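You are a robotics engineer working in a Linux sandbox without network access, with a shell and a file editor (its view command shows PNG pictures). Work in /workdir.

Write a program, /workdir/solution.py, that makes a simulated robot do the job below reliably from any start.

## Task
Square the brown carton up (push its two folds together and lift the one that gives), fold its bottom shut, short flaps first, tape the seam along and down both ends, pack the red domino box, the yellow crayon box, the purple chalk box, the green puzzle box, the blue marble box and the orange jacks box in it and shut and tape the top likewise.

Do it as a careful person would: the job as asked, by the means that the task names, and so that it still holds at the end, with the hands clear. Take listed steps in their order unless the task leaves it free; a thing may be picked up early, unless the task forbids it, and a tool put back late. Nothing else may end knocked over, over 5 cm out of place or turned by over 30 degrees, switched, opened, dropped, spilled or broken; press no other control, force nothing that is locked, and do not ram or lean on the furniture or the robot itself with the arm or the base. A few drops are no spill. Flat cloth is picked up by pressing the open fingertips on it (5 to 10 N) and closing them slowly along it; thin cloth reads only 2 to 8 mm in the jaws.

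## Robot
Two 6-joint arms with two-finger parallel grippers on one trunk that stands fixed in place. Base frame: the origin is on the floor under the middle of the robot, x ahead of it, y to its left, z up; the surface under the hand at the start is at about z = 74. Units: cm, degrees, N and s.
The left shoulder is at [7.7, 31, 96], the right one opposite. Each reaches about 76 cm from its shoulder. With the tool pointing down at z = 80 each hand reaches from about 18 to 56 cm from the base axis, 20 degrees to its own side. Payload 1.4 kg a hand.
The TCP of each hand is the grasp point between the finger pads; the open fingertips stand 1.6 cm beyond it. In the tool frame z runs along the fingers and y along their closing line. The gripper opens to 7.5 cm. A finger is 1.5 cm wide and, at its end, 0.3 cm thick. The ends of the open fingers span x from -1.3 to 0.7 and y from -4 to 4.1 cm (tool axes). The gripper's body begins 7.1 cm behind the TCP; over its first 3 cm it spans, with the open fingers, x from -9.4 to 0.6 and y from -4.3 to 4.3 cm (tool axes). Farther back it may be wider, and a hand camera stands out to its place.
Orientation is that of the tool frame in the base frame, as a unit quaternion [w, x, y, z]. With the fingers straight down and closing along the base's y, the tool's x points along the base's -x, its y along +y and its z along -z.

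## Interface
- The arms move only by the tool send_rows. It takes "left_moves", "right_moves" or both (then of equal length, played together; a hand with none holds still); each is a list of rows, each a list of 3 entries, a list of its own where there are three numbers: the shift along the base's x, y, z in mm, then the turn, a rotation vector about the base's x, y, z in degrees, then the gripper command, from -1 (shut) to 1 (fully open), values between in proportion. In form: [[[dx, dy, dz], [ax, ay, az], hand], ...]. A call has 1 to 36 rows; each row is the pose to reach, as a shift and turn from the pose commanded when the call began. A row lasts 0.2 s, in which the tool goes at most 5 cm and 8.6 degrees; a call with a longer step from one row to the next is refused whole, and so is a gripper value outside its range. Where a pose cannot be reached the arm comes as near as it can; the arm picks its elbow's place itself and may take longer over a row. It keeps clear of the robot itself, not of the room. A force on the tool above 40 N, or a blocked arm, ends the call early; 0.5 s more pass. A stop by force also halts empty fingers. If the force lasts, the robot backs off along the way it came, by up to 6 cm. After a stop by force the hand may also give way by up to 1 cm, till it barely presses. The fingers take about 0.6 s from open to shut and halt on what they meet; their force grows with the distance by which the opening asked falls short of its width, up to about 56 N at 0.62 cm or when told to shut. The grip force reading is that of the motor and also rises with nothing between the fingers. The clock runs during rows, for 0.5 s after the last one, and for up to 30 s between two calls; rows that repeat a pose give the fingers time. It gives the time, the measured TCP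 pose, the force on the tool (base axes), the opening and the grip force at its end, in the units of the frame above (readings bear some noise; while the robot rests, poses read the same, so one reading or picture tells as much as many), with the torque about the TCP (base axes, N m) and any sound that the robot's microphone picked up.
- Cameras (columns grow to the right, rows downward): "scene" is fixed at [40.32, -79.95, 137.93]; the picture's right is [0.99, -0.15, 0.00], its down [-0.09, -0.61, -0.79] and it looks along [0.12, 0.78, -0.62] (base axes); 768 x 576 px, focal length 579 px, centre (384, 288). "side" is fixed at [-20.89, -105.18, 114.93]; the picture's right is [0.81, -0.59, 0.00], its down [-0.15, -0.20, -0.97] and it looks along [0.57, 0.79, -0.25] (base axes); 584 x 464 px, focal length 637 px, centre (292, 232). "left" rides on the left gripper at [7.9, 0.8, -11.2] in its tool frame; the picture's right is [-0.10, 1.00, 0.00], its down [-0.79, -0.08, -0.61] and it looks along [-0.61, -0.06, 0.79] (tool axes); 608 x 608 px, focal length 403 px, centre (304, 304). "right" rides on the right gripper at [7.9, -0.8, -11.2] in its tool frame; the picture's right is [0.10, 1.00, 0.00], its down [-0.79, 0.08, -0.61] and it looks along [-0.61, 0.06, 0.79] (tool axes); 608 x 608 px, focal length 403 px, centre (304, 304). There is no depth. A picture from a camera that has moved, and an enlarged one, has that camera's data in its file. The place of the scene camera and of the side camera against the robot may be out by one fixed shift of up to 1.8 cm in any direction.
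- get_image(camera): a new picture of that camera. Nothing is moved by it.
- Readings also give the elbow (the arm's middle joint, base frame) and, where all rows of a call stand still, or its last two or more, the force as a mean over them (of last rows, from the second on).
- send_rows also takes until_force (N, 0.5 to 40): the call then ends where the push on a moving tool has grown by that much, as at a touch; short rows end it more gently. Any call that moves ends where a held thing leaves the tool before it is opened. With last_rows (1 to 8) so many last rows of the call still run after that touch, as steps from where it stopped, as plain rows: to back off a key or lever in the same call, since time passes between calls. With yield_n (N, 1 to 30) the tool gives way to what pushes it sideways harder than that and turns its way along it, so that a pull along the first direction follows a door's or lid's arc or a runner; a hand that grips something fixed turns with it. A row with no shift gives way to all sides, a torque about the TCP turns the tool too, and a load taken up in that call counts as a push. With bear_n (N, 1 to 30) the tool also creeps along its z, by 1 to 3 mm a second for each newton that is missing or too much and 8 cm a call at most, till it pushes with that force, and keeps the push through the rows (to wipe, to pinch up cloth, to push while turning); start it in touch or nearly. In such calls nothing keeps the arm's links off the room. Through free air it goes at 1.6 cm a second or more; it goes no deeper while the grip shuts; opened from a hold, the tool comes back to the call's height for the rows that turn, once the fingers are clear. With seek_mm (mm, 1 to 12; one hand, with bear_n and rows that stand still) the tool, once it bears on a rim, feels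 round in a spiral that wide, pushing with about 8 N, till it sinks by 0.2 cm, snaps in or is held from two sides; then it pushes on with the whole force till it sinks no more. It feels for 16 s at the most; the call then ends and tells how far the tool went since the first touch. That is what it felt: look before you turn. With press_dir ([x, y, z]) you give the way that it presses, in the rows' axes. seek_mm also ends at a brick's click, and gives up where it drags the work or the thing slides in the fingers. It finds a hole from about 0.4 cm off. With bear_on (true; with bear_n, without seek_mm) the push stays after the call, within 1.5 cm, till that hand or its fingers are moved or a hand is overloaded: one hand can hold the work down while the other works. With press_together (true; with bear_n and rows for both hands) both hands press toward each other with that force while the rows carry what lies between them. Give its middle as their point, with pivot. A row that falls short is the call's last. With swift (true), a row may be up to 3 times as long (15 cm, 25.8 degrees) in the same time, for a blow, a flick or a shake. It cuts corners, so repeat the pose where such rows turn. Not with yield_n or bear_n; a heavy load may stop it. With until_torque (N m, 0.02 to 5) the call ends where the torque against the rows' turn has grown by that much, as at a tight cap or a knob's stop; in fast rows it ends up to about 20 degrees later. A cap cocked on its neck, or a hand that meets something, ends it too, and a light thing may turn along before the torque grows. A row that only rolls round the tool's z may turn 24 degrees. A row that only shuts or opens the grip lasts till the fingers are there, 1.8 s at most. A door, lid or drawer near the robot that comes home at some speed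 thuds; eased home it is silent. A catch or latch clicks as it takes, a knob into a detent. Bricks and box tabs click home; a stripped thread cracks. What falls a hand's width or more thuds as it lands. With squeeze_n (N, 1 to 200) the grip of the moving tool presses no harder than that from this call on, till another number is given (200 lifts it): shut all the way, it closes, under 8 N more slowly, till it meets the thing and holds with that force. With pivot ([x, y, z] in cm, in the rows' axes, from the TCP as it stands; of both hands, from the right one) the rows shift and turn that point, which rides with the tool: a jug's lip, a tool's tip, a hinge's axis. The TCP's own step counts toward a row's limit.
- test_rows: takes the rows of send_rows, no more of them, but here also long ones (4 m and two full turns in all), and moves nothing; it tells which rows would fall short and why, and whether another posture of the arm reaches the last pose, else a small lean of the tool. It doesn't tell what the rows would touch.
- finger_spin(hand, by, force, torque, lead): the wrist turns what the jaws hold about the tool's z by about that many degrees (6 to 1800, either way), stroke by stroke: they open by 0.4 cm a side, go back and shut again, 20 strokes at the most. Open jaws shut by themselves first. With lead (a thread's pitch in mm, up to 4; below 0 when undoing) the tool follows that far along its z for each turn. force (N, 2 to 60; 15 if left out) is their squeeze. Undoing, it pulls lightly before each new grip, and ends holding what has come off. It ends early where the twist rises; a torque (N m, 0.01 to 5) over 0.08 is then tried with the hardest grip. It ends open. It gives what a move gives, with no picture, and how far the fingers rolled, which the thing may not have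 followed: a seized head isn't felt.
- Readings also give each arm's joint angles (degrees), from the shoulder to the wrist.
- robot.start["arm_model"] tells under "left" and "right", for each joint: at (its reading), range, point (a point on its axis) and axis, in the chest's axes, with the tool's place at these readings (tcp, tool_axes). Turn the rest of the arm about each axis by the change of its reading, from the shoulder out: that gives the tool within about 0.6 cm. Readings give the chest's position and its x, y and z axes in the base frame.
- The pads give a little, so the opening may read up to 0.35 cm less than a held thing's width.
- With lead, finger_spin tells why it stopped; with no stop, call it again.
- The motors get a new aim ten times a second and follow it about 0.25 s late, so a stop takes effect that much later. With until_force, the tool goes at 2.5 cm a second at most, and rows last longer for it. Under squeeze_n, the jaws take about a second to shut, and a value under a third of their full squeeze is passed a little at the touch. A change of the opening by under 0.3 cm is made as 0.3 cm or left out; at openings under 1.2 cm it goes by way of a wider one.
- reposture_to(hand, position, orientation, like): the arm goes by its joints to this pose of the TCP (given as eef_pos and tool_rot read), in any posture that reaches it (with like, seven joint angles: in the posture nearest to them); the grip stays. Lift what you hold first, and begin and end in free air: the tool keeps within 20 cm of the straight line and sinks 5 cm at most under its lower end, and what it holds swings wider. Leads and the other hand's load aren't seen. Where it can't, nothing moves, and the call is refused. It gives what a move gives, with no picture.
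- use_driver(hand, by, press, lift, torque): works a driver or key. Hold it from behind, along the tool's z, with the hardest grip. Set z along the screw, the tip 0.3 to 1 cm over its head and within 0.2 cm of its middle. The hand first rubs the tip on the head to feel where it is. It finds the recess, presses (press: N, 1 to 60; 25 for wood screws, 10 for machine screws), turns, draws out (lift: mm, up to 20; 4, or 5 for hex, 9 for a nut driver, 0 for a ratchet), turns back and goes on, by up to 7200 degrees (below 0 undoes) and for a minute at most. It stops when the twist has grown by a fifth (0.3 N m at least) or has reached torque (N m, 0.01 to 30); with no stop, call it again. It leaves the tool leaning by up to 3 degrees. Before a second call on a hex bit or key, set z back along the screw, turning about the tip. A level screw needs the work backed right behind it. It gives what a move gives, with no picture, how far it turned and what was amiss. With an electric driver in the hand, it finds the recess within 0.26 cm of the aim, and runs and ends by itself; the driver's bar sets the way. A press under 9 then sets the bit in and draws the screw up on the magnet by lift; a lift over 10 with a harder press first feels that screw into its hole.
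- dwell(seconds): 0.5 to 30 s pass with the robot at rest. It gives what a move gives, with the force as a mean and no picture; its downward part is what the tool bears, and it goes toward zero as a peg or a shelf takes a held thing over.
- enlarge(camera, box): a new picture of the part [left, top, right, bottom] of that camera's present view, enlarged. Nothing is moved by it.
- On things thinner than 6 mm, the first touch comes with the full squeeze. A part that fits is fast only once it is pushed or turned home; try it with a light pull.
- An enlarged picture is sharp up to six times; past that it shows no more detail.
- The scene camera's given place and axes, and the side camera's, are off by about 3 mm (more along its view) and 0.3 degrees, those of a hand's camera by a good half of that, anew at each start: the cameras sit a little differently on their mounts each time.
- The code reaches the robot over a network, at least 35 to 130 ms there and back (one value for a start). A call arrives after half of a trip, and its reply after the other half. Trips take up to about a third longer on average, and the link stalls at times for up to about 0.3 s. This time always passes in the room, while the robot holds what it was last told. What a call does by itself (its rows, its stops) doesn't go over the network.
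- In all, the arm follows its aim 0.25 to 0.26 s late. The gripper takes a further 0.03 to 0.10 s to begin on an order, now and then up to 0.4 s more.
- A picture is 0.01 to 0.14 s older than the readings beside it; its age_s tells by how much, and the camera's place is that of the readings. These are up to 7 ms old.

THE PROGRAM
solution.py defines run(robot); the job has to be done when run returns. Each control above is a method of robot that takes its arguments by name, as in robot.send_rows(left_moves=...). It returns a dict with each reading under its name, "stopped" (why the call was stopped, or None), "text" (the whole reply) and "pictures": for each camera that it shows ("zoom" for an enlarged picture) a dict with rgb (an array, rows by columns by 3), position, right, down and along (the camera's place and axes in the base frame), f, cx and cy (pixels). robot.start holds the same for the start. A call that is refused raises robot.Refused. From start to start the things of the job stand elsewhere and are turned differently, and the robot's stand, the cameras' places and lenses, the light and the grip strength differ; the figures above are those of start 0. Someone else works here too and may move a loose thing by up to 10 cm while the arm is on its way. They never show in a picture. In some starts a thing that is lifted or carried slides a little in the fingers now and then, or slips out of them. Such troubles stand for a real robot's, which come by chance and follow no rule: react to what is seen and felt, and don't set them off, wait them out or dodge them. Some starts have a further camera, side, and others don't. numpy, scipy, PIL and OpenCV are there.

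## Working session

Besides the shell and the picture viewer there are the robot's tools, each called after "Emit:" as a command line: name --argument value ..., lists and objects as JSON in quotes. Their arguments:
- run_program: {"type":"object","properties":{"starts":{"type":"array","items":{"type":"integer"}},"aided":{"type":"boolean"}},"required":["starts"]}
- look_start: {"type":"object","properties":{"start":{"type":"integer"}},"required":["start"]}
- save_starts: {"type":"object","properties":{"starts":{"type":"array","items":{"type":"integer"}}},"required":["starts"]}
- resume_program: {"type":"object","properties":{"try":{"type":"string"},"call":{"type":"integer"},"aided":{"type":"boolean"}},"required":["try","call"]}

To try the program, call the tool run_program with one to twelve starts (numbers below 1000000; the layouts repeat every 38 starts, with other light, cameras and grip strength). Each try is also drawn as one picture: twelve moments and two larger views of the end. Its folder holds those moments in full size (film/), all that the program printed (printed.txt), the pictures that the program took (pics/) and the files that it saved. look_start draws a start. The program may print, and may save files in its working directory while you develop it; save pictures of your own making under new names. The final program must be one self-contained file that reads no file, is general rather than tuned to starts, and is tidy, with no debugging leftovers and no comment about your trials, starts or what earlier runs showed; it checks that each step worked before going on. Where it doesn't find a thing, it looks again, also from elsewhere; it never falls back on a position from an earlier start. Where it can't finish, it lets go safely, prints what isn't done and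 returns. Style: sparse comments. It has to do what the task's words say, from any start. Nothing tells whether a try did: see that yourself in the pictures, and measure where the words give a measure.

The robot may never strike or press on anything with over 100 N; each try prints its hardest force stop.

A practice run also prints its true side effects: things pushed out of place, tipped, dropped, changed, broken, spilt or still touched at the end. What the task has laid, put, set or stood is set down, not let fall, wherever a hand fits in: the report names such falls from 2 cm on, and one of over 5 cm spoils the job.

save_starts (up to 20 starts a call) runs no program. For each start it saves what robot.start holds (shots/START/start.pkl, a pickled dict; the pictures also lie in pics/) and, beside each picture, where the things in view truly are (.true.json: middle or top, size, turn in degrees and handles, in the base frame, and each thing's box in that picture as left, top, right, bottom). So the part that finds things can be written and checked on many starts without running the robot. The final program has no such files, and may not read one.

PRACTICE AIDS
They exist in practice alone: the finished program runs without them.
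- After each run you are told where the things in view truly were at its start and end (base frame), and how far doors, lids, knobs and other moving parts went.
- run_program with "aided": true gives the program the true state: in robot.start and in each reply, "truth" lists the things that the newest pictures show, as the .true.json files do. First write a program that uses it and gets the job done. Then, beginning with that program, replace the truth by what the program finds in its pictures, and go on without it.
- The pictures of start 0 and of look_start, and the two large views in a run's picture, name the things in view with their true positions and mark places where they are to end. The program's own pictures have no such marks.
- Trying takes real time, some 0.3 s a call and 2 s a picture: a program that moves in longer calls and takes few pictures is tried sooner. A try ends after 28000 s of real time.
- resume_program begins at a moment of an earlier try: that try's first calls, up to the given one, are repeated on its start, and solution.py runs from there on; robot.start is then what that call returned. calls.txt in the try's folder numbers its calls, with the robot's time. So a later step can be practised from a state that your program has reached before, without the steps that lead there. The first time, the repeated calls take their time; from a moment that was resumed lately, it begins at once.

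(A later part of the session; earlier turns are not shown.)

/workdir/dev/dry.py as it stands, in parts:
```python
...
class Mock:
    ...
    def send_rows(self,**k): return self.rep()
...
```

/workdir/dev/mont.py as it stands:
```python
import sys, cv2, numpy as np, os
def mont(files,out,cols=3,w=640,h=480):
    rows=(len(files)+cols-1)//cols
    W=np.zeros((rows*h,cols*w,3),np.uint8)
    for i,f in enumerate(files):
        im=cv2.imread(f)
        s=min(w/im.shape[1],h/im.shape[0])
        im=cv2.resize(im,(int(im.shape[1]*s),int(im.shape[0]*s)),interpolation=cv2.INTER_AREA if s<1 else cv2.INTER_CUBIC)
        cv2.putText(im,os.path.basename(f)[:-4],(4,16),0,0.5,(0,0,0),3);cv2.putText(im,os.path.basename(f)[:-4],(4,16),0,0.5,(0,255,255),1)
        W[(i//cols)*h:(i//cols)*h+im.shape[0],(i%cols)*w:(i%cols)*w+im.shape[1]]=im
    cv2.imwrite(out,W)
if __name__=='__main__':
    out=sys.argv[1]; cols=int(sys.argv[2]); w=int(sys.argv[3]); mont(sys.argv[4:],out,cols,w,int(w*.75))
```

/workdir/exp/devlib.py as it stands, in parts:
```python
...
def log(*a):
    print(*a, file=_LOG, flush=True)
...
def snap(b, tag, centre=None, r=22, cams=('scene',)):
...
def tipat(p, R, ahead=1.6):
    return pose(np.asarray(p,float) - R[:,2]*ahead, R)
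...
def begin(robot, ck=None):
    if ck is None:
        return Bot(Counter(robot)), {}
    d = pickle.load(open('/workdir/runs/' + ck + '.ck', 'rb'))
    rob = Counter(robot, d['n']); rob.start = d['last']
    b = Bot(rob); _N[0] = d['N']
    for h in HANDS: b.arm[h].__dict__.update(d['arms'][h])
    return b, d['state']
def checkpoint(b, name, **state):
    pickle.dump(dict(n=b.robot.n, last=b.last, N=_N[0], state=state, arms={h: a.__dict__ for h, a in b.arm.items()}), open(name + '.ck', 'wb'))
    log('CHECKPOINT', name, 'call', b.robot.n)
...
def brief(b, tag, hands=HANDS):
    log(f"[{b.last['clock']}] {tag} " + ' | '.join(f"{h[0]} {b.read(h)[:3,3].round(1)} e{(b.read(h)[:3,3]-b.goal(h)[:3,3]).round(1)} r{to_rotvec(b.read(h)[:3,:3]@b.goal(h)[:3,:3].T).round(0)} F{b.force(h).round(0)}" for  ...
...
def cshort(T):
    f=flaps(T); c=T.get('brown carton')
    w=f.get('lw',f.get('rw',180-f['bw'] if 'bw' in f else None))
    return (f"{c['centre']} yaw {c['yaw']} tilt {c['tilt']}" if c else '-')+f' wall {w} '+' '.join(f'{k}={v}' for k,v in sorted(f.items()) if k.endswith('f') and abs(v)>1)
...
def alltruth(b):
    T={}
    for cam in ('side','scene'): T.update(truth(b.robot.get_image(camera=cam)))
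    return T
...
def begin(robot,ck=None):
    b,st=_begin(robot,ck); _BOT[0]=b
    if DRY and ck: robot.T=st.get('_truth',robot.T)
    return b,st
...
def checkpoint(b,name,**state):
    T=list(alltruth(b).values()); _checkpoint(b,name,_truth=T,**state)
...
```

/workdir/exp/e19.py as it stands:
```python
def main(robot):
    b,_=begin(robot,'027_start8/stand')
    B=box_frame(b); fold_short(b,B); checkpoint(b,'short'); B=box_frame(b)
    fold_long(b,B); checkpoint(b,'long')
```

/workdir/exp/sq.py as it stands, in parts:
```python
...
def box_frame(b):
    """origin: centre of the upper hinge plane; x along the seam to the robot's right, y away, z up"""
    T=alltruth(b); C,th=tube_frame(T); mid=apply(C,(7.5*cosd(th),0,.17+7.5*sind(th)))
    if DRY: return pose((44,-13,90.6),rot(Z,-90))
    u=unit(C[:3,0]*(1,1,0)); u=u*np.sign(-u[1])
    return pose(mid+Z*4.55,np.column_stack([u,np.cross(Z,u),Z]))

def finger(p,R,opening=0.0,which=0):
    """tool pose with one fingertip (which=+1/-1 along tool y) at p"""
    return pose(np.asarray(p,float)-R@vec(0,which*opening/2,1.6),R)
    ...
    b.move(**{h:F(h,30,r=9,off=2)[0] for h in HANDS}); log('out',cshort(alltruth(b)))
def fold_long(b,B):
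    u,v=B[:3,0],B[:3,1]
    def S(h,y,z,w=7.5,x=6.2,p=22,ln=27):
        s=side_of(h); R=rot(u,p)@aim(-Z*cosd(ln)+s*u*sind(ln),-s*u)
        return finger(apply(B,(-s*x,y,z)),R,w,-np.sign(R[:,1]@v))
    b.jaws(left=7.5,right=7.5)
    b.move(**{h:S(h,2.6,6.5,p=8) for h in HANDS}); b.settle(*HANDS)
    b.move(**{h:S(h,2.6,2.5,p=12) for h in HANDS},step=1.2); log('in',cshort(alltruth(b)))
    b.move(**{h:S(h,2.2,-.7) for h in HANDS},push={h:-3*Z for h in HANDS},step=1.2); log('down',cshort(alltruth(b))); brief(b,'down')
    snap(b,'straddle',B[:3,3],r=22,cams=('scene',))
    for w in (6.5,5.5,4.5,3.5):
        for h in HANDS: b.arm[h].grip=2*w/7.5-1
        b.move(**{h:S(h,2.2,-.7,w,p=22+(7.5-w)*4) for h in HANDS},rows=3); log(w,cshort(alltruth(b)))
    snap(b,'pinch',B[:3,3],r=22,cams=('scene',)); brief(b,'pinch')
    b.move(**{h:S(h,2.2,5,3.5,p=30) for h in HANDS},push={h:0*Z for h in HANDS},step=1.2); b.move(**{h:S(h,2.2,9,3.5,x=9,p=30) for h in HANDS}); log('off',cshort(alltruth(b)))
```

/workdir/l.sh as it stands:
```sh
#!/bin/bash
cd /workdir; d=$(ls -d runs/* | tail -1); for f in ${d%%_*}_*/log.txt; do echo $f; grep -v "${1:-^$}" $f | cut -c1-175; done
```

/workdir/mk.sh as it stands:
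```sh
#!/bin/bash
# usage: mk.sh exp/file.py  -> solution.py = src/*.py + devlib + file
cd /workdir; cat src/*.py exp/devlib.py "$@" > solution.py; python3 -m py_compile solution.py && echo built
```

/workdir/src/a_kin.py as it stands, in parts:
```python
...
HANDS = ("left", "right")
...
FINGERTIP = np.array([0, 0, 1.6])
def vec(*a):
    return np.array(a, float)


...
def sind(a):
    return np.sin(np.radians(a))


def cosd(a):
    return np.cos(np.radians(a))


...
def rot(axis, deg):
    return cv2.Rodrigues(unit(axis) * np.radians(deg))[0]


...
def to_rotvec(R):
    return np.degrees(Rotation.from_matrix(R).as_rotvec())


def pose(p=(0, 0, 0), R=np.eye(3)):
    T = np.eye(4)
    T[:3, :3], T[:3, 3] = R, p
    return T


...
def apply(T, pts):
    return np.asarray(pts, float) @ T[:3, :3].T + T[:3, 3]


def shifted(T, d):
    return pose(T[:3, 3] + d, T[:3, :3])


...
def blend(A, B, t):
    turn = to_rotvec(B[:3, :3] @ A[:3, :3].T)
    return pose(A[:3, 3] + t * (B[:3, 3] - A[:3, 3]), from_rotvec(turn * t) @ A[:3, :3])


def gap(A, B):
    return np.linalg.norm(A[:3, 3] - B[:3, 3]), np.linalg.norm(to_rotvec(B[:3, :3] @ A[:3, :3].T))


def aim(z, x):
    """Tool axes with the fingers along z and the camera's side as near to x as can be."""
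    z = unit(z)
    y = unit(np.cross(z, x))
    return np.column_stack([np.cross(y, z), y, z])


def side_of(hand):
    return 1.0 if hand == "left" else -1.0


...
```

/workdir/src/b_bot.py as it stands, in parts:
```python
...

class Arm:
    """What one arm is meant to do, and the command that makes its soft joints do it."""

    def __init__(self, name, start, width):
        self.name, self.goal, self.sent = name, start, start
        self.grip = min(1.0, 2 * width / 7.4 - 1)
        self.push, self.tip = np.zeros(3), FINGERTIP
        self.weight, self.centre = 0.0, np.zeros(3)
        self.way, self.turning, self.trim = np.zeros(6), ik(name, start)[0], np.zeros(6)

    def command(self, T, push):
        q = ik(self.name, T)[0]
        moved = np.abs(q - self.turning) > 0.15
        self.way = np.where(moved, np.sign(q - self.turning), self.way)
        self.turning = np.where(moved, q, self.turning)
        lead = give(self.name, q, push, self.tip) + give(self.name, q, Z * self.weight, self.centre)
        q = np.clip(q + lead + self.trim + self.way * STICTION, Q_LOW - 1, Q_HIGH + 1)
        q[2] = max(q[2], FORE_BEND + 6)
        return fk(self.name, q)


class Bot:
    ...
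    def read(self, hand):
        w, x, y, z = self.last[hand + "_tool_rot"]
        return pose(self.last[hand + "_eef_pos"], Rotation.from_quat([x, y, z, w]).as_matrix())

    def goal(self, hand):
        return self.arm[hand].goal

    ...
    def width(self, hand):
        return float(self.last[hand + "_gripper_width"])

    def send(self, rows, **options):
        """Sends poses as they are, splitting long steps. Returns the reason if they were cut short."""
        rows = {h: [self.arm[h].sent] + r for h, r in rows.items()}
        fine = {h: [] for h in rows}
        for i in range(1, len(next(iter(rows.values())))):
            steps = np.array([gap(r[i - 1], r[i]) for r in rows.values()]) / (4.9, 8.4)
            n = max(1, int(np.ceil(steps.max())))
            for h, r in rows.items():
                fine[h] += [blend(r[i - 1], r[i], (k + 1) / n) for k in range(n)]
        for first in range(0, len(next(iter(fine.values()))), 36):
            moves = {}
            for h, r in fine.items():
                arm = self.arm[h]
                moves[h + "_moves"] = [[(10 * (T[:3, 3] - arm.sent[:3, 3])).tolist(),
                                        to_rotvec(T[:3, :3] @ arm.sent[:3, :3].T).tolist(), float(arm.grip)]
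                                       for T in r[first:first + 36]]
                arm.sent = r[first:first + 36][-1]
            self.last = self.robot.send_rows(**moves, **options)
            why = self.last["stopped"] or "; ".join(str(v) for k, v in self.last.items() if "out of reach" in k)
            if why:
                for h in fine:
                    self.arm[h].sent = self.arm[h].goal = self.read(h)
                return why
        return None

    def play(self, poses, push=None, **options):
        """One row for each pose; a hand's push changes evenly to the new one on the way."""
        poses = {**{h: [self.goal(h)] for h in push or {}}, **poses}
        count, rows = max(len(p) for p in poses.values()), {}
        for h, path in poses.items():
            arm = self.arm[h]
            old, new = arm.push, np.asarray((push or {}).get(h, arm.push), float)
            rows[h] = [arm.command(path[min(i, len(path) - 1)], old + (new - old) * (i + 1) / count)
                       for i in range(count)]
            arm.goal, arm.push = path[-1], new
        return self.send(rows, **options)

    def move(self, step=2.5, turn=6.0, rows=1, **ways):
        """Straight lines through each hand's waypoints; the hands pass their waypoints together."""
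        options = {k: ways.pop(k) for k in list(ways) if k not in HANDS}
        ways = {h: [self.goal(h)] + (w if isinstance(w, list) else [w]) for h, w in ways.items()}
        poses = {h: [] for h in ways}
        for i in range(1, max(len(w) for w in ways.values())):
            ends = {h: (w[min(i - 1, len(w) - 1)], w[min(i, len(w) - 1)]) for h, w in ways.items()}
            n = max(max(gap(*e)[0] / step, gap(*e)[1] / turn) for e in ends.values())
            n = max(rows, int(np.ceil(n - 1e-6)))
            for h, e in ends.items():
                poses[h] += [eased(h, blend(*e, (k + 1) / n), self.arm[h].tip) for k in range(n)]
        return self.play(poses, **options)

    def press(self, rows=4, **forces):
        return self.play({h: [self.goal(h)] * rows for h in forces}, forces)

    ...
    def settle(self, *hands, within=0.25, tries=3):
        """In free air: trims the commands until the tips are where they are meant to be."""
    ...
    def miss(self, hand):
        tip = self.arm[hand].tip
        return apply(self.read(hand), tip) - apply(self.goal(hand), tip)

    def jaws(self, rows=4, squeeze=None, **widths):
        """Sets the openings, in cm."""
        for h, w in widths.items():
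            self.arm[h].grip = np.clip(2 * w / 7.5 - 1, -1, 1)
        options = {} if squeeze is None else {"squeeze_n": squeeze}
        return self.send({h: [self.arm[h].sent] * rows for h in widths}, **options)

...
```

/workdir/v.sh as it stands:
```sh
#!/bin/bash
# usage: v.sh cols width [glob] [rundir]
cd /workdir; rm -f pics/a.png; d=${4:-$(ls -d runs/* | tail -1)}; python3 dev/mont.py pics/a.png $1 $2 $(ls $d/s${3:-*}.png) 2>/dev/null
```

```bash
cd /workdir; python3 - <<'E'
s=open('exp/sq.py').read()
s=s[:s.index('def fold_long')]
s+='''def pinch_far(b,B):
    u,v=B[:3,0],B[:3,1]
    def S(h,a,r,y=0,x=5.8,ln=30,back=0):
        s=side_of(h); R=rot(u,a)@aim(-Z*cosd(ln)+s*u*sind(ln),-s*u)
        return tipat(apply(B,(-s*x,7.5+y,0))+rot(u,a)@Z*r,R,1.6+back)
    both=lambda *a,**k: {h:S(h,*a,**k) for h in HANDS}
    b.jaws(left=6,right=6)
    b.move(**both(15,10.5,y=2.2)); b.settle(*HANDS)
    b.move(**both(15,5,y=1),step=1.2); b.move(**both(15,1.3),step=1); b.settle(*HANDS,tries=1); log('down',cshort(alltruth(b))); brief(b,'down')
    snap(b,'straddle',B[:3,3],r=20,cams=('side',))
    for w in (4,2.5):
        for h in HANDS: b.arm[h].grip=2*w/7.5-1
        b.move(**both(15,.7+w/10),rows=3)
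    b.jaws(left=0,right=0,squeeze=25,rows=6); log('pinch',b.width('left'),b.width('right'),cshort(alltruth(b)))
    for a in (25,38,50):
        b.move(**both(a,.7),push={h:-2.5*Z for h in HANDS},turn=3); log(a,cshort(alltruth(b)))
    brief(b,'50'); snap(b,'pinch',B[:3,3],r=20,cams=('side',))
    b.jaws(right=2); b.move(right=S('right',50,.7,back=9.5),push={'right':0*Z},step=1.5); log('r out',cshort(alltruth(b)))
    def P(a,off=0,r=5.3):
        R=rot(u,12)@aim(-Z*cosd(30)-u*sind(30),u)
        return tipat(apply(B,(5,7.5,0))+rot(u,a)@(Z*r+v*(.5+off)),R)
    b.jaws(right=0); b.move(right=[shifted(b.goal('right'),5*Z),P(50,3)]); b.settle('right')
    b.move(right=P(50),push={'right':-3*Z},step=1); log('r on',cshort(alltruth(b)))
    b.jaws(left=2); b.move(left=S('left',50,.7,back=9.5),push={'left':0*Z,'right':-5*Z},step=1.5); log('l out',cshort(alltruth(b)))
    b.move(right=[P(a) for a in (60,70,80,90)],push={'right':-9*Z},step=.6); b.press(right=-15*Z); log('pinned',cshort(alltruth(b))); brief(b,'pin')
def fold_near(b,B):
    u,v=B[:3,0],B[:3,1]
    def N(a,off=0,r=5,w=5):
        R=rot(u,np.interp(a,[0,90],[20,0]))@aim(-Z*cosd(35)+u*sind(35),-u)
        return finger(apply(B,(-4,-7.5,0))+rot(u,-a)@(Z*r-v*(.4+off)),R,w,-np.sign(R[:,1]@v))
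    b.jaws(left=5); b.move(left=[shifted(b.goal('left'),4*Z),shifted(N(0,2),6*Z)]); b.settle('left'); b.move(left=N(0,2),step=1.5)
    for a,f in ((0,1),(20,3),(40,4.5),(60,6),(78,7),(90,8)):
        b.move(left=N(a),push={'left':f*rot(u,-a)@v},step=1); log(a,cshort(alltruth(b)))
    b.press(left=-16*Z); brief(b,'both')
    b.move(right=shifted(b.goal('right'),5*Z+3*u),push={'right':0*Z},step=1); log('held',cshort(alltruth(b)))
    snap(b,'held',B[:3,3],r=20,cams=('side','scene'))
'''
open('exp/sq.py','w').write(s)
open('exp/e19.py','w').write('''def main(robot):
    b,_=begin(robot,'032_start8/short')
    B=box_frame(b); pinch_far(b,B); checkpoint(b,'far'); B=box_frame(b); fold_near(b,B); checkpoint(b,'held')
''')
E
./mk.sh exp/sq.py exp/e19.py; python3 dev/dry.py 8; cat exp/e11.py exp/e10.py
```

```text
built
dry ok
ROLLER=vec(15.0,-5.8,2.9)
def run(robot):
    b,st=begin(robot,'018_start8/over'); hold,Rb,db=st['hold'],st['Rb'],st['db']
    s=vec(0,1,0)
    def tool(p,phi):
        a=-Z*cosd(phi)+s*sind(phi); c=-np.cross(s,Z)
        R=np.column_stack([a,np.cross(c,a),c]); T=pose(p-R@ROLLER,R)@hold; return pose(T[:3,3]+db,Rb@T[:3,:3])
    def rep(tag):
        G=b.read('right')@inv(hold); r=apply(G,ROLLER)
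        log(f"[{b.last['clock']}] {tag} roller {r.round(1)} phi {atand(G[:3,0]@s,-G[2,0]):.0f} roll {np.degrees(G[2,2]):.0f} F{b.force('right')}", [l for l in b.last['text'].split('\n') if not l.startswith(('left_','right','clock','chest'))])
    for name,p,phi,dz,d in (('hard',(45,-40),-10,-10,8),('tail',(45,-35),36,-4,8),('flap',(51,-40),-10,-8,8),('rev',(45,-32),-10,-8,-8),('low',(45,-41),-50,-4,6)):
        p=vec(*p,76.5)
        b.move(right=tool(p+Z*4,phi)); b.move(right=tool(p+Z*dz,phi),step=1,hold=5); rep(name)
        b.move(right=tool(p+Z*dz+s*d,phi),step=.6); rep(name)
        b.move(right=tool(p+Z*4+s*d,phi),step=1); rep(name)
        snap(b,name,p+Z*2+s*d/2,r=12,cams=('side',))
    b.move(left=shifted(b.cmd['left'],Z*8)); b.move(left=shifted(b.cmd['left'],vec(-5,25,5)))
    for name,p,phi,dz,d in (('lwall',(45,-17),-10,-8,6),):
        p=vec(*p,76.5)
        b.move(right=tool(p+Z*4,phi)); b.move(right=tool(p+Z*dz,phi),step=1,hold=5); rep(name)
        b.move(right=tool(p+Z*dz+s*d,phi),step=.6); rep(name)
        b.move(right=tool(p+Z*4+s*d,phi),step=1); rep(name)
        snap(b,name,p+Z*2+s*d/2,r=12,cams=('side',))
ROLLER=vec(15.0,-5.8,2.9)
def run(robot):
    b,st=begin(robot,'015_start8/up'); hold=st['hold']
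    s=vec(0,1,0); p0=vec(45.5,-41,76.5)
    def tool(d,z,phi):
        a=-Z*cosd(phi)+s*sind(phi); c=-np.cross(s,Z)
        R=np.column_stack([a,np.cross(c,a),c]); return pose(p0+s*d+Z*z-R@ROLLER,R)@hold
    def rep(tag):
        G=b.read('right')@inv(hold); r=apply(G,ROLLER)-p0
        log(f"[{b.last['clock']}] {tag} roller d {r@s:.1f} z {r[2]:.2f} phi {atand(G[:3,0]@s,-G[2,0]):.0f} F{b.force('right')} M{b.last['right_wrist_torque']}", [l for l in b.last['text'].split('\n') if not l.startswith(('left_','right_','clock','chest'))])
    RL=aim(-Z*cosd(20)+unit(vec(1,-1,0))*sind(20), -unit(vec(1,-1,0)))
    b.jaws(left=0); b.swing(left=tipat((43,-10,80),RL),right=tool(0,8,0)); b.move(left=tipat((43,-10,73),RL),step=1)
    settle(b,right=tool(0,3,-10)); rep('above')
    Rb=b.cmd['right'][:3,:3]@b.read('right')[:3,:3].T; db=b.cmd['right'][:3,3]-b.read('right')[:3,3]
    checkpoint(b,'over',hold=hold,Rb=Rb,db=db)
    def go(d,z,phi,**k):
        T=tool(d,z,phi); b.move(right=pose(T[:3,3]+db,Rb@T[:3,:3]),**k)
    for z in (0,-2,-4,-5): go(0,z,-10,step=.7); rep(f'z{z}')
    V=lambda tag,d: snap(b,tag,p0+s*d+Z*2,r=12,cams=('side',))
    V('down',0)
    for d in (4,8,12,16): go(d,-5,-20,step=1,turn=3); rep(f'd{d}')
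    V('run',8)
    checkpoint(b,'run',hold=hold,Rb=Rb,db=db)
    for z in (0,3,6): go(18,z,-20,step=1); rep('up'); V('up',12)
    log(list(peek(b)))
```

Emit:
resume_program --try "032_start8" --call 118 --aided true

```text
start 8: the program ran to its end; ended at 162 s after 84 calls; force stops 0; side effects: post carton left bottom is still touched; post carton front bottom is still touched; picture: runs/033_start8/film.png
truly, at the start (base frame, cm): brown carton middle [43.2, -19.4, 74.2], turned -92.0 degrees; red domino box middle [41.5, 15.8, 75.7], turned -13.0 degrees; brown carton inside top [39.2, -19.3, 81.8], turned -92.0 degrees; yellow crayon box middle [42.1, 4.5, 75.1], turned 111.0 degrees; purple chalk box middle [69.0, 16.5, 75.3], turned -173.0 degrees; green puzzle box middle [57.2, 28.9, 75.8], turned 40.0 degrees; blue marble box middle [37.2, 27.4, 75.8], turned -57.0 degrees; orange jacks box middle [59.5, 2.6, 75.5], turned -144.0 degrees; brown carton left bottom flap middle [35.3, -15.7, 74.8], turned to 0.0 degrees (shut 90.0, open 0.0); brown carton front bottom flap middle [34.8, -19.1, 74.2], turned to 0.0 degrees (shut 90.0, open 0.0); brown carton left wall middle [43.3, -15.9, 74.8], turned to 2.0 degrees (shut 90.0, open 0.0); brown carton back bottom flap middle [34.3, -34.1, 75.1], turned to 0.0 degrees (shut 90.0, open 0.0); brown carton back wall middle [42.7, -34.4, 75.1], turned to 178.0 degrees (shut 90.0, open 0.0); brown carton left top flap middle [51.3, -16.2, 74.8], turned to 0.0 degrees (shut 90.0, open 0.0); brown carton front top flap middle [51.6, -19.7, 74.2], turned to 0.0 degrees (shut 90.0, open 0.0); brown carton right bottom flap middle [34.6, -37.7, 74.4], turned to -0.0 degrees (shut 90.0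, open 0.0)
truly, at the end (base frame, cm): brown carton middle [31.7, -6.6, 86.1], turned -102.0 degrees; red domino box middle [41.6, 16.0, 75.7], turned -11.0 degrees; brown carton inside top [39.2, -8.2, 90.1], turned -102.0 degrees; yellow crayon box middle [42.1, 8.2, 75.1], turned 99.0 degrees; purple chalk box middle [69.0, 16.5, 75.3], turned -173.0 degrees; green puzzle box middle [57.2, 28.9, 75.8], turned 40.0 degrees; blue marble box middle [37.2, 27.4, 75.8], turned -57.0 degrees; orange jacks box middle [59.5, 2.6, 75.5], turned -144.0 degrees; brown carton left bottom flap middle [40.9, -0.7, 89.7], turned to 99.9 degrees (shut 90.0, open 0.0); brown carton front bottom flap middle [32.1, -6.7, 94.5], turned to 5.5 degrees (shut 90.0, open 0.0); brown carton left wall middle [41.6, 3.0, 86.1], turned to 91.5 degrees (shut 90.0, open 0.0); brown carton right bottom flap middle [37.7, -15.2, 91.0], turned to 79.5 degrees (shut 90.0, open 0.0); brown carton back bottom flap middle [45.3, -9.0, 94.2], turned to 23.8 degrees (shut 90.0, open 0.0); brown carton right wall middle [37.0, -18.9, 86.2], turned to 91.5 degrees (shut 90.0, open 0.0); brown carton front top flap middle [31.7, -6.6, 77.8], turned to 0.1 degrees (shut 90.0, open 0.0); brown carton back wall middle [46.8, -9.4, 86.2], turned to 88.5 degrees (shut 90.0, open 0.0)
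truly, parts that move: brown carton left bottom flap turns from 90 (shut) to 0 (open) degrees: 0 at the start, 0 to 139.7 on the way, 99.9 at the end; brown carton front bottom flap turns from 90 (shut) to 0 (open) degrees: 0 at the start, -0.8 to 5.5 on the way, 5.5 at the end; brown carton left wall turns from 90 (shut) to 0 (open) degrees: 2 at the start, 2 to 92.5 on the way, 91.5 at the end; brown carton back bottom flap turns from 90 (shut) to 0 (open) degrees: 0 at the start, 0 to 49.3 on the way, 23.8 at the end; brown carton back wall turns from 90 (shut) to 0 (open) degrees: 178 at the start, 87.5 to 178 on the way, 88.5 at the end; brown carton left top flap turns from 90 (shut) to 0 (open) degrees: 0 at the start, 0 to 1.2 on the way, 1.2 at the end; brown carton front top flap turns from 90 (shut) to 0 (open) degrees: 0 at the start, 0 to 0.6 on the way, 0.1 at the end; brown carton right bottom flap turns from 90 (shut) to 0 (open) degrees: -0 at the start, -0 to 129.8 on the way, 79.5 at the end
```

```bash
cd /workdir; ./l.sh; ./v.sh 2 600
```

```text
runs/033_start8/log.txt
down [37.0, -12.4, 86.1] yaw -90.0 tilt 90 wall 89.4 btf=1.5 lbf=92.4 rbf=86.1
[108.4] down l [51.4 -6.  93.6] e[ 0.  -0.   0.3] r[-0. -1. -0.] F[-10.   6.  -2.] | r [ 51.7 -19.1  93.3] e[0.4 0.  0.1] r[ 0. -1.  1.] F[-1.  2.  3.] 
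  TRUE straddle [37.0, -12.4, 86.1] yaw -90.0 tilt 90 wall 89.4 btf=1.5 lbf=92.4 rbf=86.1
pinch 0.28 0.36 [37.2, -12.8, 86.2] yaw -90.0 tilt 90 wall 89.4 bbf=14.0 lbf=82.4 rbf=80.5
25 [35.9, -12.9, 86.0] yaw -90.0 tilt 90 wall 89.8 bbf=19.8 lbf=83.1 rbf=81.3
38 [36.8, -13.0, 86.2] yaw -90.0 tilt 90 wall 90.6 bbf=36.0 btf=9.2 lbf=86.7 rbf=84.4
50 [36.9, -13.0, 86.2] yaw -90.0 tilt 91 wall 90.8 bbf=49.3 lbf=89.0 rbf=86.2
[120.1] 50 l [50.5 -6.  93.3] e[ 0.1 -0.1  1.3] r[ 0. -2.  0.] F[ 0. -2.  6.] | r [ 50.4 -19.4  92.2] e[ 0.1 -0.2  0.2] r[ 0.  1. -1.] F[4. 0. 3.] 
  TRUE pinch [36.9, -13.0, 86.2] yaw -90.0 tilt 91 wall 90.8 bbf=49.3 lbf=89.0 rbf=86.2
r out [36.6, -13.2, 86.1] yaw -91.0 tilt 90 wall 90.8 bbf=48.4 lbf=89.1 rbf=86.0
r on [36.6, -13.2, 86.1] yaw -91.0 tilt 90 wall 90.8 bbf=48.4 btf=3.2 lbf=89.2 rbf=86.1
l out [32.7, -10.6, 86.1] yaw -82.0 tilt 87 wall 92.4 bbf=25.3 lbf=88.1 rbf=78.4
pinned [30.1, -7.5, 86.1] yaw -98.0 tilt 90 wall 92.4 bbf=24.9 lbf=88.1 rbf=78.1
[141.6] pin l [44.1 -0.8 97. ] e[-0.   0.4 -0.3] r[1. 0. 1.] F[ 5. -3. -1.] | r [ 44.7 -19.6  90.6] e[-1.7 -1.3 -2. ] r[-4.  5. -2.] F[ 1. -2.  7.] 
CHECKPOINT far call 168
0 [30.2, -7.4, 86.1] yaw -98.0 tilt 90 wall 92.4 bbf=25.0 lbf=88.1 rbf=78.2
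20 [30.4, -7.3, 86.1] yaw -98.0 tilt 90 wall 92.4 bbf=25.4 lbf=88.2 rbf=78.3
40 [31.2, -6.8, 86.1] yaw -102.0 tilt 90 wall 92.5 bbf=26.1 lbf=88.2 rbf=78.5
60 [31.5, -6.7, 86.1] yaw -103.0 tilt 90 wall 92.4 bbf=26.7 lbf=88.2 rbf=78.7
78 [31.7, -6.6, 86.1] yaw -103.0 tilt 90 wall 92.3 bbf=26.6 fbf=1.8 lbf=96.4 rbf=79.0
90 [31.7, -6.6, 86.1] yaw -103.0 tilt 90 wall 92.2 bbf=26.7 fbf=2.5 lbf=98.6 rbf=79.3
[158.8] both l [34.7 -1.9 91.9] e[-3.7  1.4 -0.5] r[ 4.  7. -3.] F[-6.  0. 22.] | r [ 45.2 -20.   90.5] e[-1.2 -1.7 -2. ] r[-5.  4. -3.] F[2. 1. 6.] 
held [31.7, -6.6, 86.1] yaw -102.0 tilt 90 wall 91.5 bbf=23.9 fbf=5.4 lbf=99.9 ltf=1.2 rbf=79.5
  TRUE held [31.7, -6.6, 86.1] yaw -102.0 tilt 90 wall 91.5 bbf=23.8 fbf=5.5 lbf=99.9 ltf=1.2 rbf=79.5
CHECKPOINT held call 202
```

View /workdir/pics/a.png

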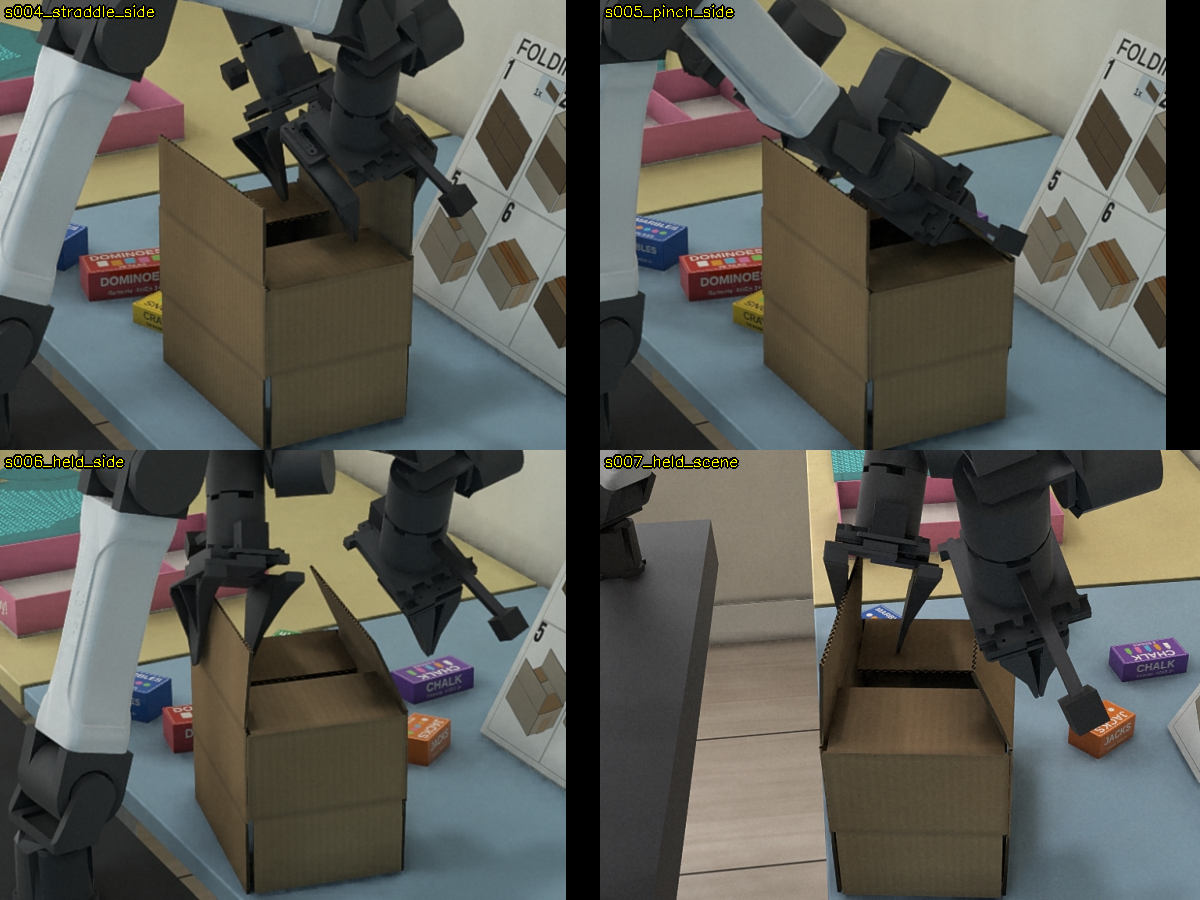

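```bash
cd /workdir; python3 - <<'E'
s=open('exp/sq.py').read()
s=s[:s.index('def pinch_far')]
s+='''def pinch_far(b,B):
    u,v=B[:3,0],B[:3,1]
    def S(h,a,r,y=0,x=5.8,ln=38,back=0):
        s=side_of(h); R=rot(u,a)@aim(-Z*cosd(ln)+s*u*sind(ln),-s*u)
        return tipat(apply(B,(-s*x,7.5+y,0))+rot(u,a)@Z*r,R,1.6+back)
    both=lambda *a,**k: {h:S(h,*a,**k) for h in HANDS}
    b.jaws(left=6,right=6)
    b.move(**both(15,10.5,y=2.2)); b.settle(*HANDS)
    b.move(**both(15,5,y=1),step=1.2); b.move(**both(15,1.3),step=1); b.settle(*HANDS,tries=1); log('down',cshort(alltruth(b)))
    for w in (4,2.5):
        for h in HANDS: b.arm[h].grip=2*w/7.5-1
        b.move(**both(15,.7+w/10),rows=3)
    b.jaws(left=0,right=0,squeeze=25,rows=6); log('pinch',b.width('left'),b.width('right'),cshort(alltruth(b)))
    for a in (38,52,66):
        b.move(**both(a,.7),push={h:-2.5*Z for h in HANDS},turn=3); log(a,cshort(alltruth(b)))
    brief(b,'66'); snap(b,'pinch',B[:3,3],r=20,cams=('side',))
    b.move(**both(36,.7),push={h:0*Z for h in HANDS},turn=4); b.jaws(left=3,right=3); log('back',cshort(alltruth(b)))
    b.move(**both(36,9.5,x=8),step=1.5); log('out',cshort(alltruth(b)))
def long_pose(B,h,a,off=0,r=5.2,w=5):
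    u,v=B[:3,0],B[:3,1]; s=side_of(h); ln=50; x=np.interp(a,[40,90],[.5,2.5])
    R=rot(u,np.interp(a,[0,90],[20,0]) if s>0 else 5)@aim(-Z*cosd(ln)+s*u*sind(ln),-s*u)
    return finger(apply(B,(-s*x,-s*7.5,0))+rot(u,-s*a)@(Z*r-s*v*(.5+off)),R,w*(s>0),-np.sign(R[:,1]@v))
def fold_long(b,B):
    u,v=B[:3,0],B[:3,1]
    N=lambda *a,**k: long_pose(B,*a,**k)
    b.jaws(left=5,right=0); b.move(left=[shifted(b.goal('left'),4*Z),shifted(N('left',0,2),6*Z)],right=[shifted(b.goal('right'),4*Z),shifted(N('right',33,2),5*Z)])
    b.move(left=N('left',0,2),right=N('right',33,2),step=1.5); b.settle(*HANDS)
    for an,af,fn,ff in ((0,36,.5,.5),(18,52,2.5,3),(36,66,4,5.5),(54,80,5.5,7),(72,90,7,9),(90,90,9,9)):
        b.move(left=N('left',an),right=N('right',af),push={'left':fn*rot(u,-min(an+12,90))@v,'right':-ff*rot(u,min(af+12,90))@v},step=.8); log(an,af,cshort(alltruth(b)))
    b.press(left=-16*Z); brief(b,'both')
    b.move(right=shifted(b.goal('right'),5*Z+3*u),push={'right':0*Z},step=1); log('held',cshort(alltruth(b)))
    snap(b,'held',B[:3,3],r=20,cams=('side','scene'))
'''
open('exp/sq.py','w').write(s)
open('exp/e19.py','w').write('''def main(robot):
    b,_=begin(robot,'032_start8/short')
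    B=box_frame(b); pinch_far(b,B); checkpoint(b,'far'); B=box_frame(b); fold_long(b,B); checkpoint(b,'held',B=B)
''')
E
./mk.sh exp/sq.py exp/e19.py; python3 dev/dry.py 8
```

```text
built
dry ok
```

Emit:
resume_program --try "032_start8" --call 118 --aided true

```text
start 8: the program ran to its end; ended at 151 s after 71 calls; force stops 0; side effects: post carton back bottom is still touched; post carton front bottom is still touched; picture: runs/034_start8/film.png
truly, at the start (base frame, cm): brown carton middle [43.2, -19.4, 74.2], turned -92.0 degrees; red domino box middle [41.5, 15.8, 75.7], turned -13.0 degrees; brown carton inside top [39.2, -19.3, 81.8], turned -92.0 degrees; yellow crayon box middle [42.1, 4.5, 75.1], turned 111.0 degrees; purple chalk box middle [69.0, 16.5, 75.3], turned -173.0 degrees; green puzzle box middle [57.2, 28.9, 75.8], turned 40.0 degrees; blue marble box middle [37.2, 27.4, 75.8], turned -57.0 degrees; orange jacks box middle [59.5, 2.6, 75.5], turned -144.0 degrees; brown carton left bottom flap middle [35.3, -15.7, 74.8], turned to 0.0 degrees (shut 90.0, open 0.0); brown carton front bottom flap middle [34.8, -19.1, 74.2], turned to 0.0 degrees (shut 90.0, open 0.0); brown carton left wall middle [43.3, -15.9, 74.8], turned to 2.0 degrees (shut 90.0, open 0.0); brown carton back bottom flap middle [34.3, -34.1, 75.1], turned to 0.0 degrees (shut 90.0, open 0.0); brown carton back wall middle [42.7, -34.4, 75.1], turned to 178.0 degrees (shut 90.0, open 0.0); brown carton left top flap middle [51.3, -16.2, 74.8], turned to 0.0 degrees (shut 90.0, open 0.0); brown carton front top flap middle [51.6, -19.7, 74.2], turned to 0.0 degrees (shut 90.0, open 0.0); brown carton right bottom flap middle [34.6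, -37.7, 74.4], turned to -0.0 degrees (shut 90.0, open 0.0)
truly, at the end (base frame, cm): brown carton middle [36.3, -12.4, 85.7], turned -90.0 degrees; red domino box middle [41.5, 15.8, 75.7], turned -13.0 degrees; brown carton inside top [43.8, -12.3, 89.9], turned -90.0 degrees; yellow crayon box middle [42.1, 4.5, 75.1], turned 111.0 degrees; purple chalk box middle [69.0, 16.5, 75.3], turned -173.0 degrees; green puzzle box middle [57.2, 28.9, 75.8], turned 40.0 degrees; blue marble box middle [37.2, 27.4, 75.8], turned -57.0 degrees; orange jacks box middle [59.5, 2.6, 75.5], turned -144.0 degrees; brown carton front bottom flap middle [36.9, -12.3, 94.0], turned to 13.5 degrees (shut 90.0, open 0.0); brown carton left bottom flap middle [43.7, -5.2, 90.4], turned to 85.3 degrees (shut 90.0, open 0.0); brown carton back bottom flap middle [49.0, -12.7, 93.6], turned to 39.2 degrees (shut 90.0, open 0.0); brown carton right bottom flap middle [44.0, -19.9, 90.3], turned to 87.9 degrees (shut 90.0, open 0.0); brown carton left wall middle [43.9, -1.4, 85.9], turned to 88.2 degrees (shut 90.0, open 0.0); brown carton right wall middle [44.0, -23.7, 86.0], turned to 88.2 degrees (shut 90.0, open 0.0); brown carton back wall middle [51.6, -12.7, 86.2], turned to 91.8 degrees (shut 90.0, open 0.0); brown carton front top flap middle [35.0, -12.4, 77.6], turned to -22.1 degrees (shut 90.0, open 0.0)
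truly, parts that move: brown carton left bottom flap turns from 90 (shut) to 0 (open) degrees: 0 at the start, 0 to 96.7 on the way, 85.3 at the end; brown carton front bottom flap turns from 90 (shut) to 0 (open) degrees: 0 at the start, -1.9 to 14.1 on the way, 13.5 at the end; brown carton left wall turns from 90 (shut) to 0 (open) degrees: 2 at the start, 2 to 92.4 on the way, 88.2 at the end; brown carton back bottom flap turns from 90 (shut) to 0 (open) degrees: 0 at the start, 0 to 54.2 on the way, 39.2 at the end; brown carton back wall turns from 90 (shut) to 0 (open) degrees: 178 at the start, 87.6 to 178 on the way, 91.8 at the end; brown carton left top flap turns from 90 (shut) to 0 (open) degrees: 0 at the start, 0 to 3.9 on the way, 3.9 at the end; brown carton front top flap turns from 90 (shut) to 0 (open) degrees: 0 at the start, -22.1 to 0 on the way, -22.1 at the end; brown carton right bottom flap turns from 90 (shut) to 0 (open) degrees: -0 at the start, -0 to 90.4 on the way, 87.9 at the end
```

```bash
cd /workdir; ./l.sh; ./v.sh 3 450
```

```text
runs/034_start8/log.txt
down [37.1, -12.5, 86.1] yaw -91.0 tilt 90 wall 89.5 btf=1.3 lbf=90.9 rbf=84.6
pinch 0.3 0.32 [37.2, -13.0, 86.2] yaw -89.0 tilt 90 wall 90.3 bbf=15.3 btf=1.4 lbf=86.0 rbf=78.0
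38 [36.9, -13.6, 86.1] yaw -90.0 tilt 90 wall 92.4 bbf=35.9 fbf=-1.3 lbf=88.4 rbf=82.0
52 [37.1, -13.6, 86.1] yaw -90.0 tilt 90 wall 92.4 bbf=50.9 fbf=-1.3 lbf=89.8 rbf=85.0
66 [39.3, -13.6, 85.4] yaw -91.0 tilt 77 wall 91.8 bbf=54.2 fbf=-1.9 lbf=90.6 rbf=86.0
[121.6] 66 l [50.9 -6.2 95.2] e[ 0.7 -0.4  3.7] r[-3. -5.  0.] F[-2.  1. 10.] | r [ 50.8 -19.7  93.8] e[ 0.6 -0.3  2.3] r[ 2. -1. -1.] F[ 0.  0. 10.] 
  TRUE pinch [39.3, -13.6, 85.4] yaw -91.0 tilt 77 wall 91.8 bbf=54.2 fbf=-1.9 lbf=90.6 rbf=86.0
back [37.6, -13.4, 86.0] yaw -89.0 tilt 89 wall 91.3 bbf=27.4 fbf=-1.5 lbf=96.7 rbf=90.4
out [35.2, -13.1, 86.0] yaw -87.0 tilt 89 wall 91.0 bbf=26.8 fbf=-1.4 lbf=86.0 rbf=81.7
CHECKPOINT far call 155
0 36 [34.8, -13.6, 85.9] yaw -83.0 tilt 89 wall 91.0 bbf=27.2 lbf=86.0 rbf=81.8
18 52 [35.4, -13.5, 85.9] yaw -85.0 tilt 89 wall 92.0 bbf=37.2 btf=1.1 fbf=4.4 lbf=88.2 rbf=82.9
36 66 [35.8, -13.5, 85.8] yaw -85.0 tilt 89 wall 92.1 bbf=39.1 fbf=4.2 ftf=-21.3 lbf=88.3 rbf=83.1
54 80 [36.4, -12.9, 85.7] yaw -89.0 tilt 88 wall 92.2 bbf=42.5 fbf=3.7 ftf=-21.7 lbf=88.4 rbf=83.7
72 90 [36.4, -12.8, 85.7] yaw -89.0 tilt 88 wall 91.9 bbf=44.1 fbf=8.1 ftf=-21.7 lbf=88.4 rbf=84.3
90 90 [36.4, -12.6, 85.7] yaw -89.0 tilt 88 wall 91.0 bbf=51.0 fbf=13.0 ftf=-21.8 lbf=87.9 rbf=86.2
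[148.3] both l [39.1 -9.6 92.7] e[-3.8 -0.8  0.6] r[-0.  9. -2.] F[-5. -5. 23.] | r [ 48.8 -15.3  94. ] e[3.5 0.8 1.8] r[  2. -12.   2.] F[5. 3. 8.] 
held [36.3, -12.4, 85.7] yaw -90.0 tilt 88 wall 88.2 bbf=39.2 fbf=13.5 ftf=-22.1 lbf=85.3 rbf=87.9
  TRUE held [36.3, -12.4, 85.7] yaw -90.0 tilt 88 wall 88.2 bbf=39.2 fbf=13.5 ftf=-22.1 lbf=85.3 ltf=3.9 rbf=87.9
CHECKPOINT held call 189
```

View /workdir/pics/a.png

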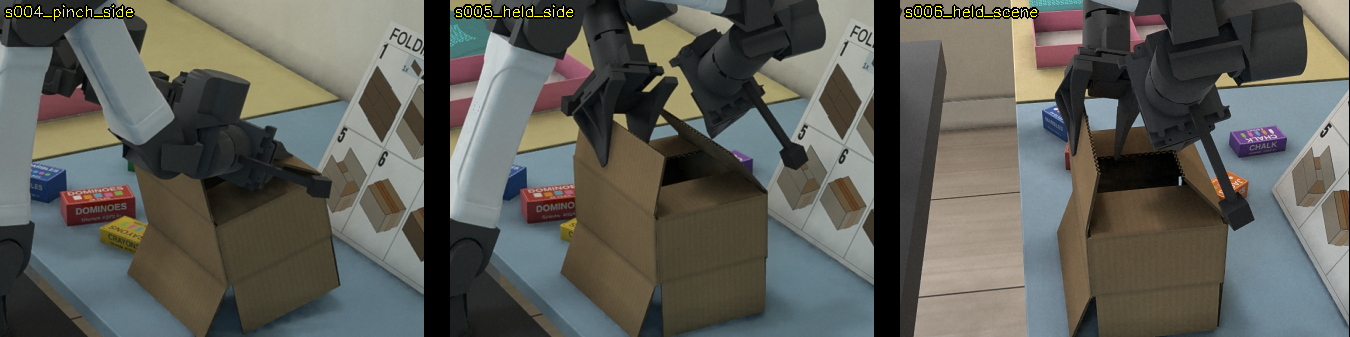

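```bash
cd /workdir; python3 - <<'E'
s=open('src/b_bot.py').read()
old=s[s.index('    def send(self'):s.index('    def move(self')]
new='''    def send(self, rows, opening=None, **options):
        """Sends poses as they are, splitting long steps. Returns the reason if they were cut short."""
        rows = {h: [self.arm[h].sent] + r for h, r in rows.items()}
        fine = {h: [] for h in rows}
        for i in range(1, len(next(iter(rows.values())))):
            steps = np.array([gap(r[i - 1], r[i]) for r in rows.values()]) / (4.9, 8.4)
            n = max(1, int(np.ceil(steps.max())))
            for h, r in rows.items():
                fine[h] += [blend(r[i - 1], r[i], (k + 1) / n) for k in range(n)]
        count, grips = len(next(iter(fine.values()))), {}
        for h in fine:
            arm = self.arm[h]
            old, arm.grip = arm.grip, grip_for(opening[h]) if h in (opening or {}) else arm.grip
            grips[h] = np.linspace(old, arm.grip, count + 1)[1:]
        for first in range(0, count, 36):
            moves = {}
            for h, r in fine.items():
                arm = self.arm[h]
                moves[h + "_moves"] = [[(10 * (T[:3, 3] - arm.sent[:3, 3])).tolist(),
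                                        to_rotvec(T[:3, :3] @ arm.sent[:3, :3].T).tolist(), float(grip)]
                                       for T, grip in zip(r[first:first + 36], grips[h][first:])]
                arm.sent = r[first:first + 36][-1]
            self.last = self.robot.send_rows(**moves, **options)
            why = self.last["stopped"] or "; ".join(str(v) for k, v in self.last.items() if "out of reach" in k)
            if why:
                for h in fine:
                    self.arm[h].sent = self.arm[h].goal = self.read(h)
                return why
        return None

'''+s[s.index('    def play(self'):s.index('    def move(self')]
s=s.replace(old,new).replace("np.clip(2 * w / 7.5 - 1, -1, 1)","grip_for(w)").replace('class Arm:','''def grip_for(opening):
    return float(np.clip(2 * opening / 7.5 - 1, -1, 1))


class Arm:''')
open('src/b_bot.py','w').write(s)
s=open('exp/sq.py').read()
s=s[:s.index('def pinch_far')]
s+='''def fold_far(b,B):
    u,v=B[:3,0],B[:3,1]
    def S(h,y,z,p,w,which=-1,x=8.3,ln=28):
        s=side_of(h); R=rot(u,p)@aim(-Z*cosd(ln)+s*u*sind(ln),-s*u); k=which*np.sign(R[:,1]@v)
        b.arm[h].tip=vec(.5,k*w/2,1.6)
        return pose(apply(B,(-s*x,y,z))-R@b.arm[h].tip,R)
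    both=lambda *a,**k: {h:S(h,*a,**k) for h in HANDS}
    each=lambda x: {h:x for h in HANDS}
    b.jaws(left=7.5,right=7.5)
    b.move(**both(2.6,8.5,15,7.5)); b.settle(*HANDS)
    b.move(**both(2.3,2,15,7.5),step=1.5); b.settle(*HANDS,tries=1)
    b.move(**both(2.2,-.6,15,7.5),push=each(-6*Z),step=.6); log('down',cshort(alltruth(b))); brief(b,'down')
    b.move(**both(2.2,-.6,30,7.5),turn=4); log('pitch',cshort(alltruth(b)))
    for w in (6,4.5,3.7,3):
        b.move(**both(2.2,-.6,30,w),opening=each(w),push=each(-(6+(7.5-w)*.7)*Z),rows=3); log(w,b.width('left'),cshort(alltruth(b)))
    brief(b,'closed'); snap(b,'pinch',B[:3,3],r=20,cams=('scene',))
    for y,z,p,w in ((4.7,1.2,20,4.5),(4.5,1.0,8,6),(4.3,.3,5,6)):
        b.move(**both(y,z,p,w,1),opening=each(w),push=each(-7*Z),rows=4); log(p,cshort(alltruth(b)))
    b.move(right=S('right',4.3,3,5,6,1),push={'right':0*Z,'left':-12*Z},rows=3); b.jaws(right=0)
    b.move(right=S('right',3,2,5,0,x=4,ln=45)); b.move(right=S('right',3,.3,5,0,x=4,ln=45),push={'right':-12*Z,'left':-4*Z},rows=4)
    b.move(left=S('left',4.3,9.5,5,6,1),push={'left':0*Z},step=1.5); log('pinned',cshort(alltruth(b))); brief(b,'pin')
def fold_near(b,B):
    u,v=B[:3,0],B[:3,1]
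    def N(a,off=0,r=5.2,w=5):
        R=rot(u,np.interp(a,[0,90],[20,0]))@aim(-Z*cosd(40)+u*sind(40),-u); b.arm['left'].tip=vec(.5,-np.sign(R[:,1]@v)*w/2,1.6)
        return pose(apply(B,(-3,-7.5,0))+rot(u,-a)@(Z*r-v*(.4+off))-R@b.arm['left'].tip,R)
    b.jaws(left=5); b.move(left=shifted(N(0,2),5*Z)); b.settle('left'); b.move(left=N(0,2),step=1.5)
    for a,f in ((0,1),(20,3),(40,4.5),(60,6),(78,7),(90,8)):
        b.move(left=N(a),push={'left':f*rot(u,-a)@v},step=1); log(a,cshort(alltruth(b)),round(-b.miss('left')@rot(u,-a)@v,1))
    b.arm['left'].tip=FINGERTIP; b.press(left=-15*Z,right=-3*Z); brief(b,'both')
    b.move(right=shifted(b.goal('right'),5*Z+3*u),push={'right':0*Z},step=1); b.arm['right'].tip=FINGERTIP
    snap(b,'held',B[:3,3],r=20,cams=('side','scene'))
'''
open('exp/sq.py','w').write(s)
open('exp/e19.py','w').write('''def main(robot):
    b,_=begin(robot,'032_start8/short')
    B=box_frame(b); fold_far(b,B); checkpoint(b,'far'); B=box_frame(b); fold_near(b,B); checkpoint(b,'held',B=B)
''')
E
./mk.sh exp/sq.py exp/e19.py; python3 dev/dry.py 8
```

```text
built
dry ok
```

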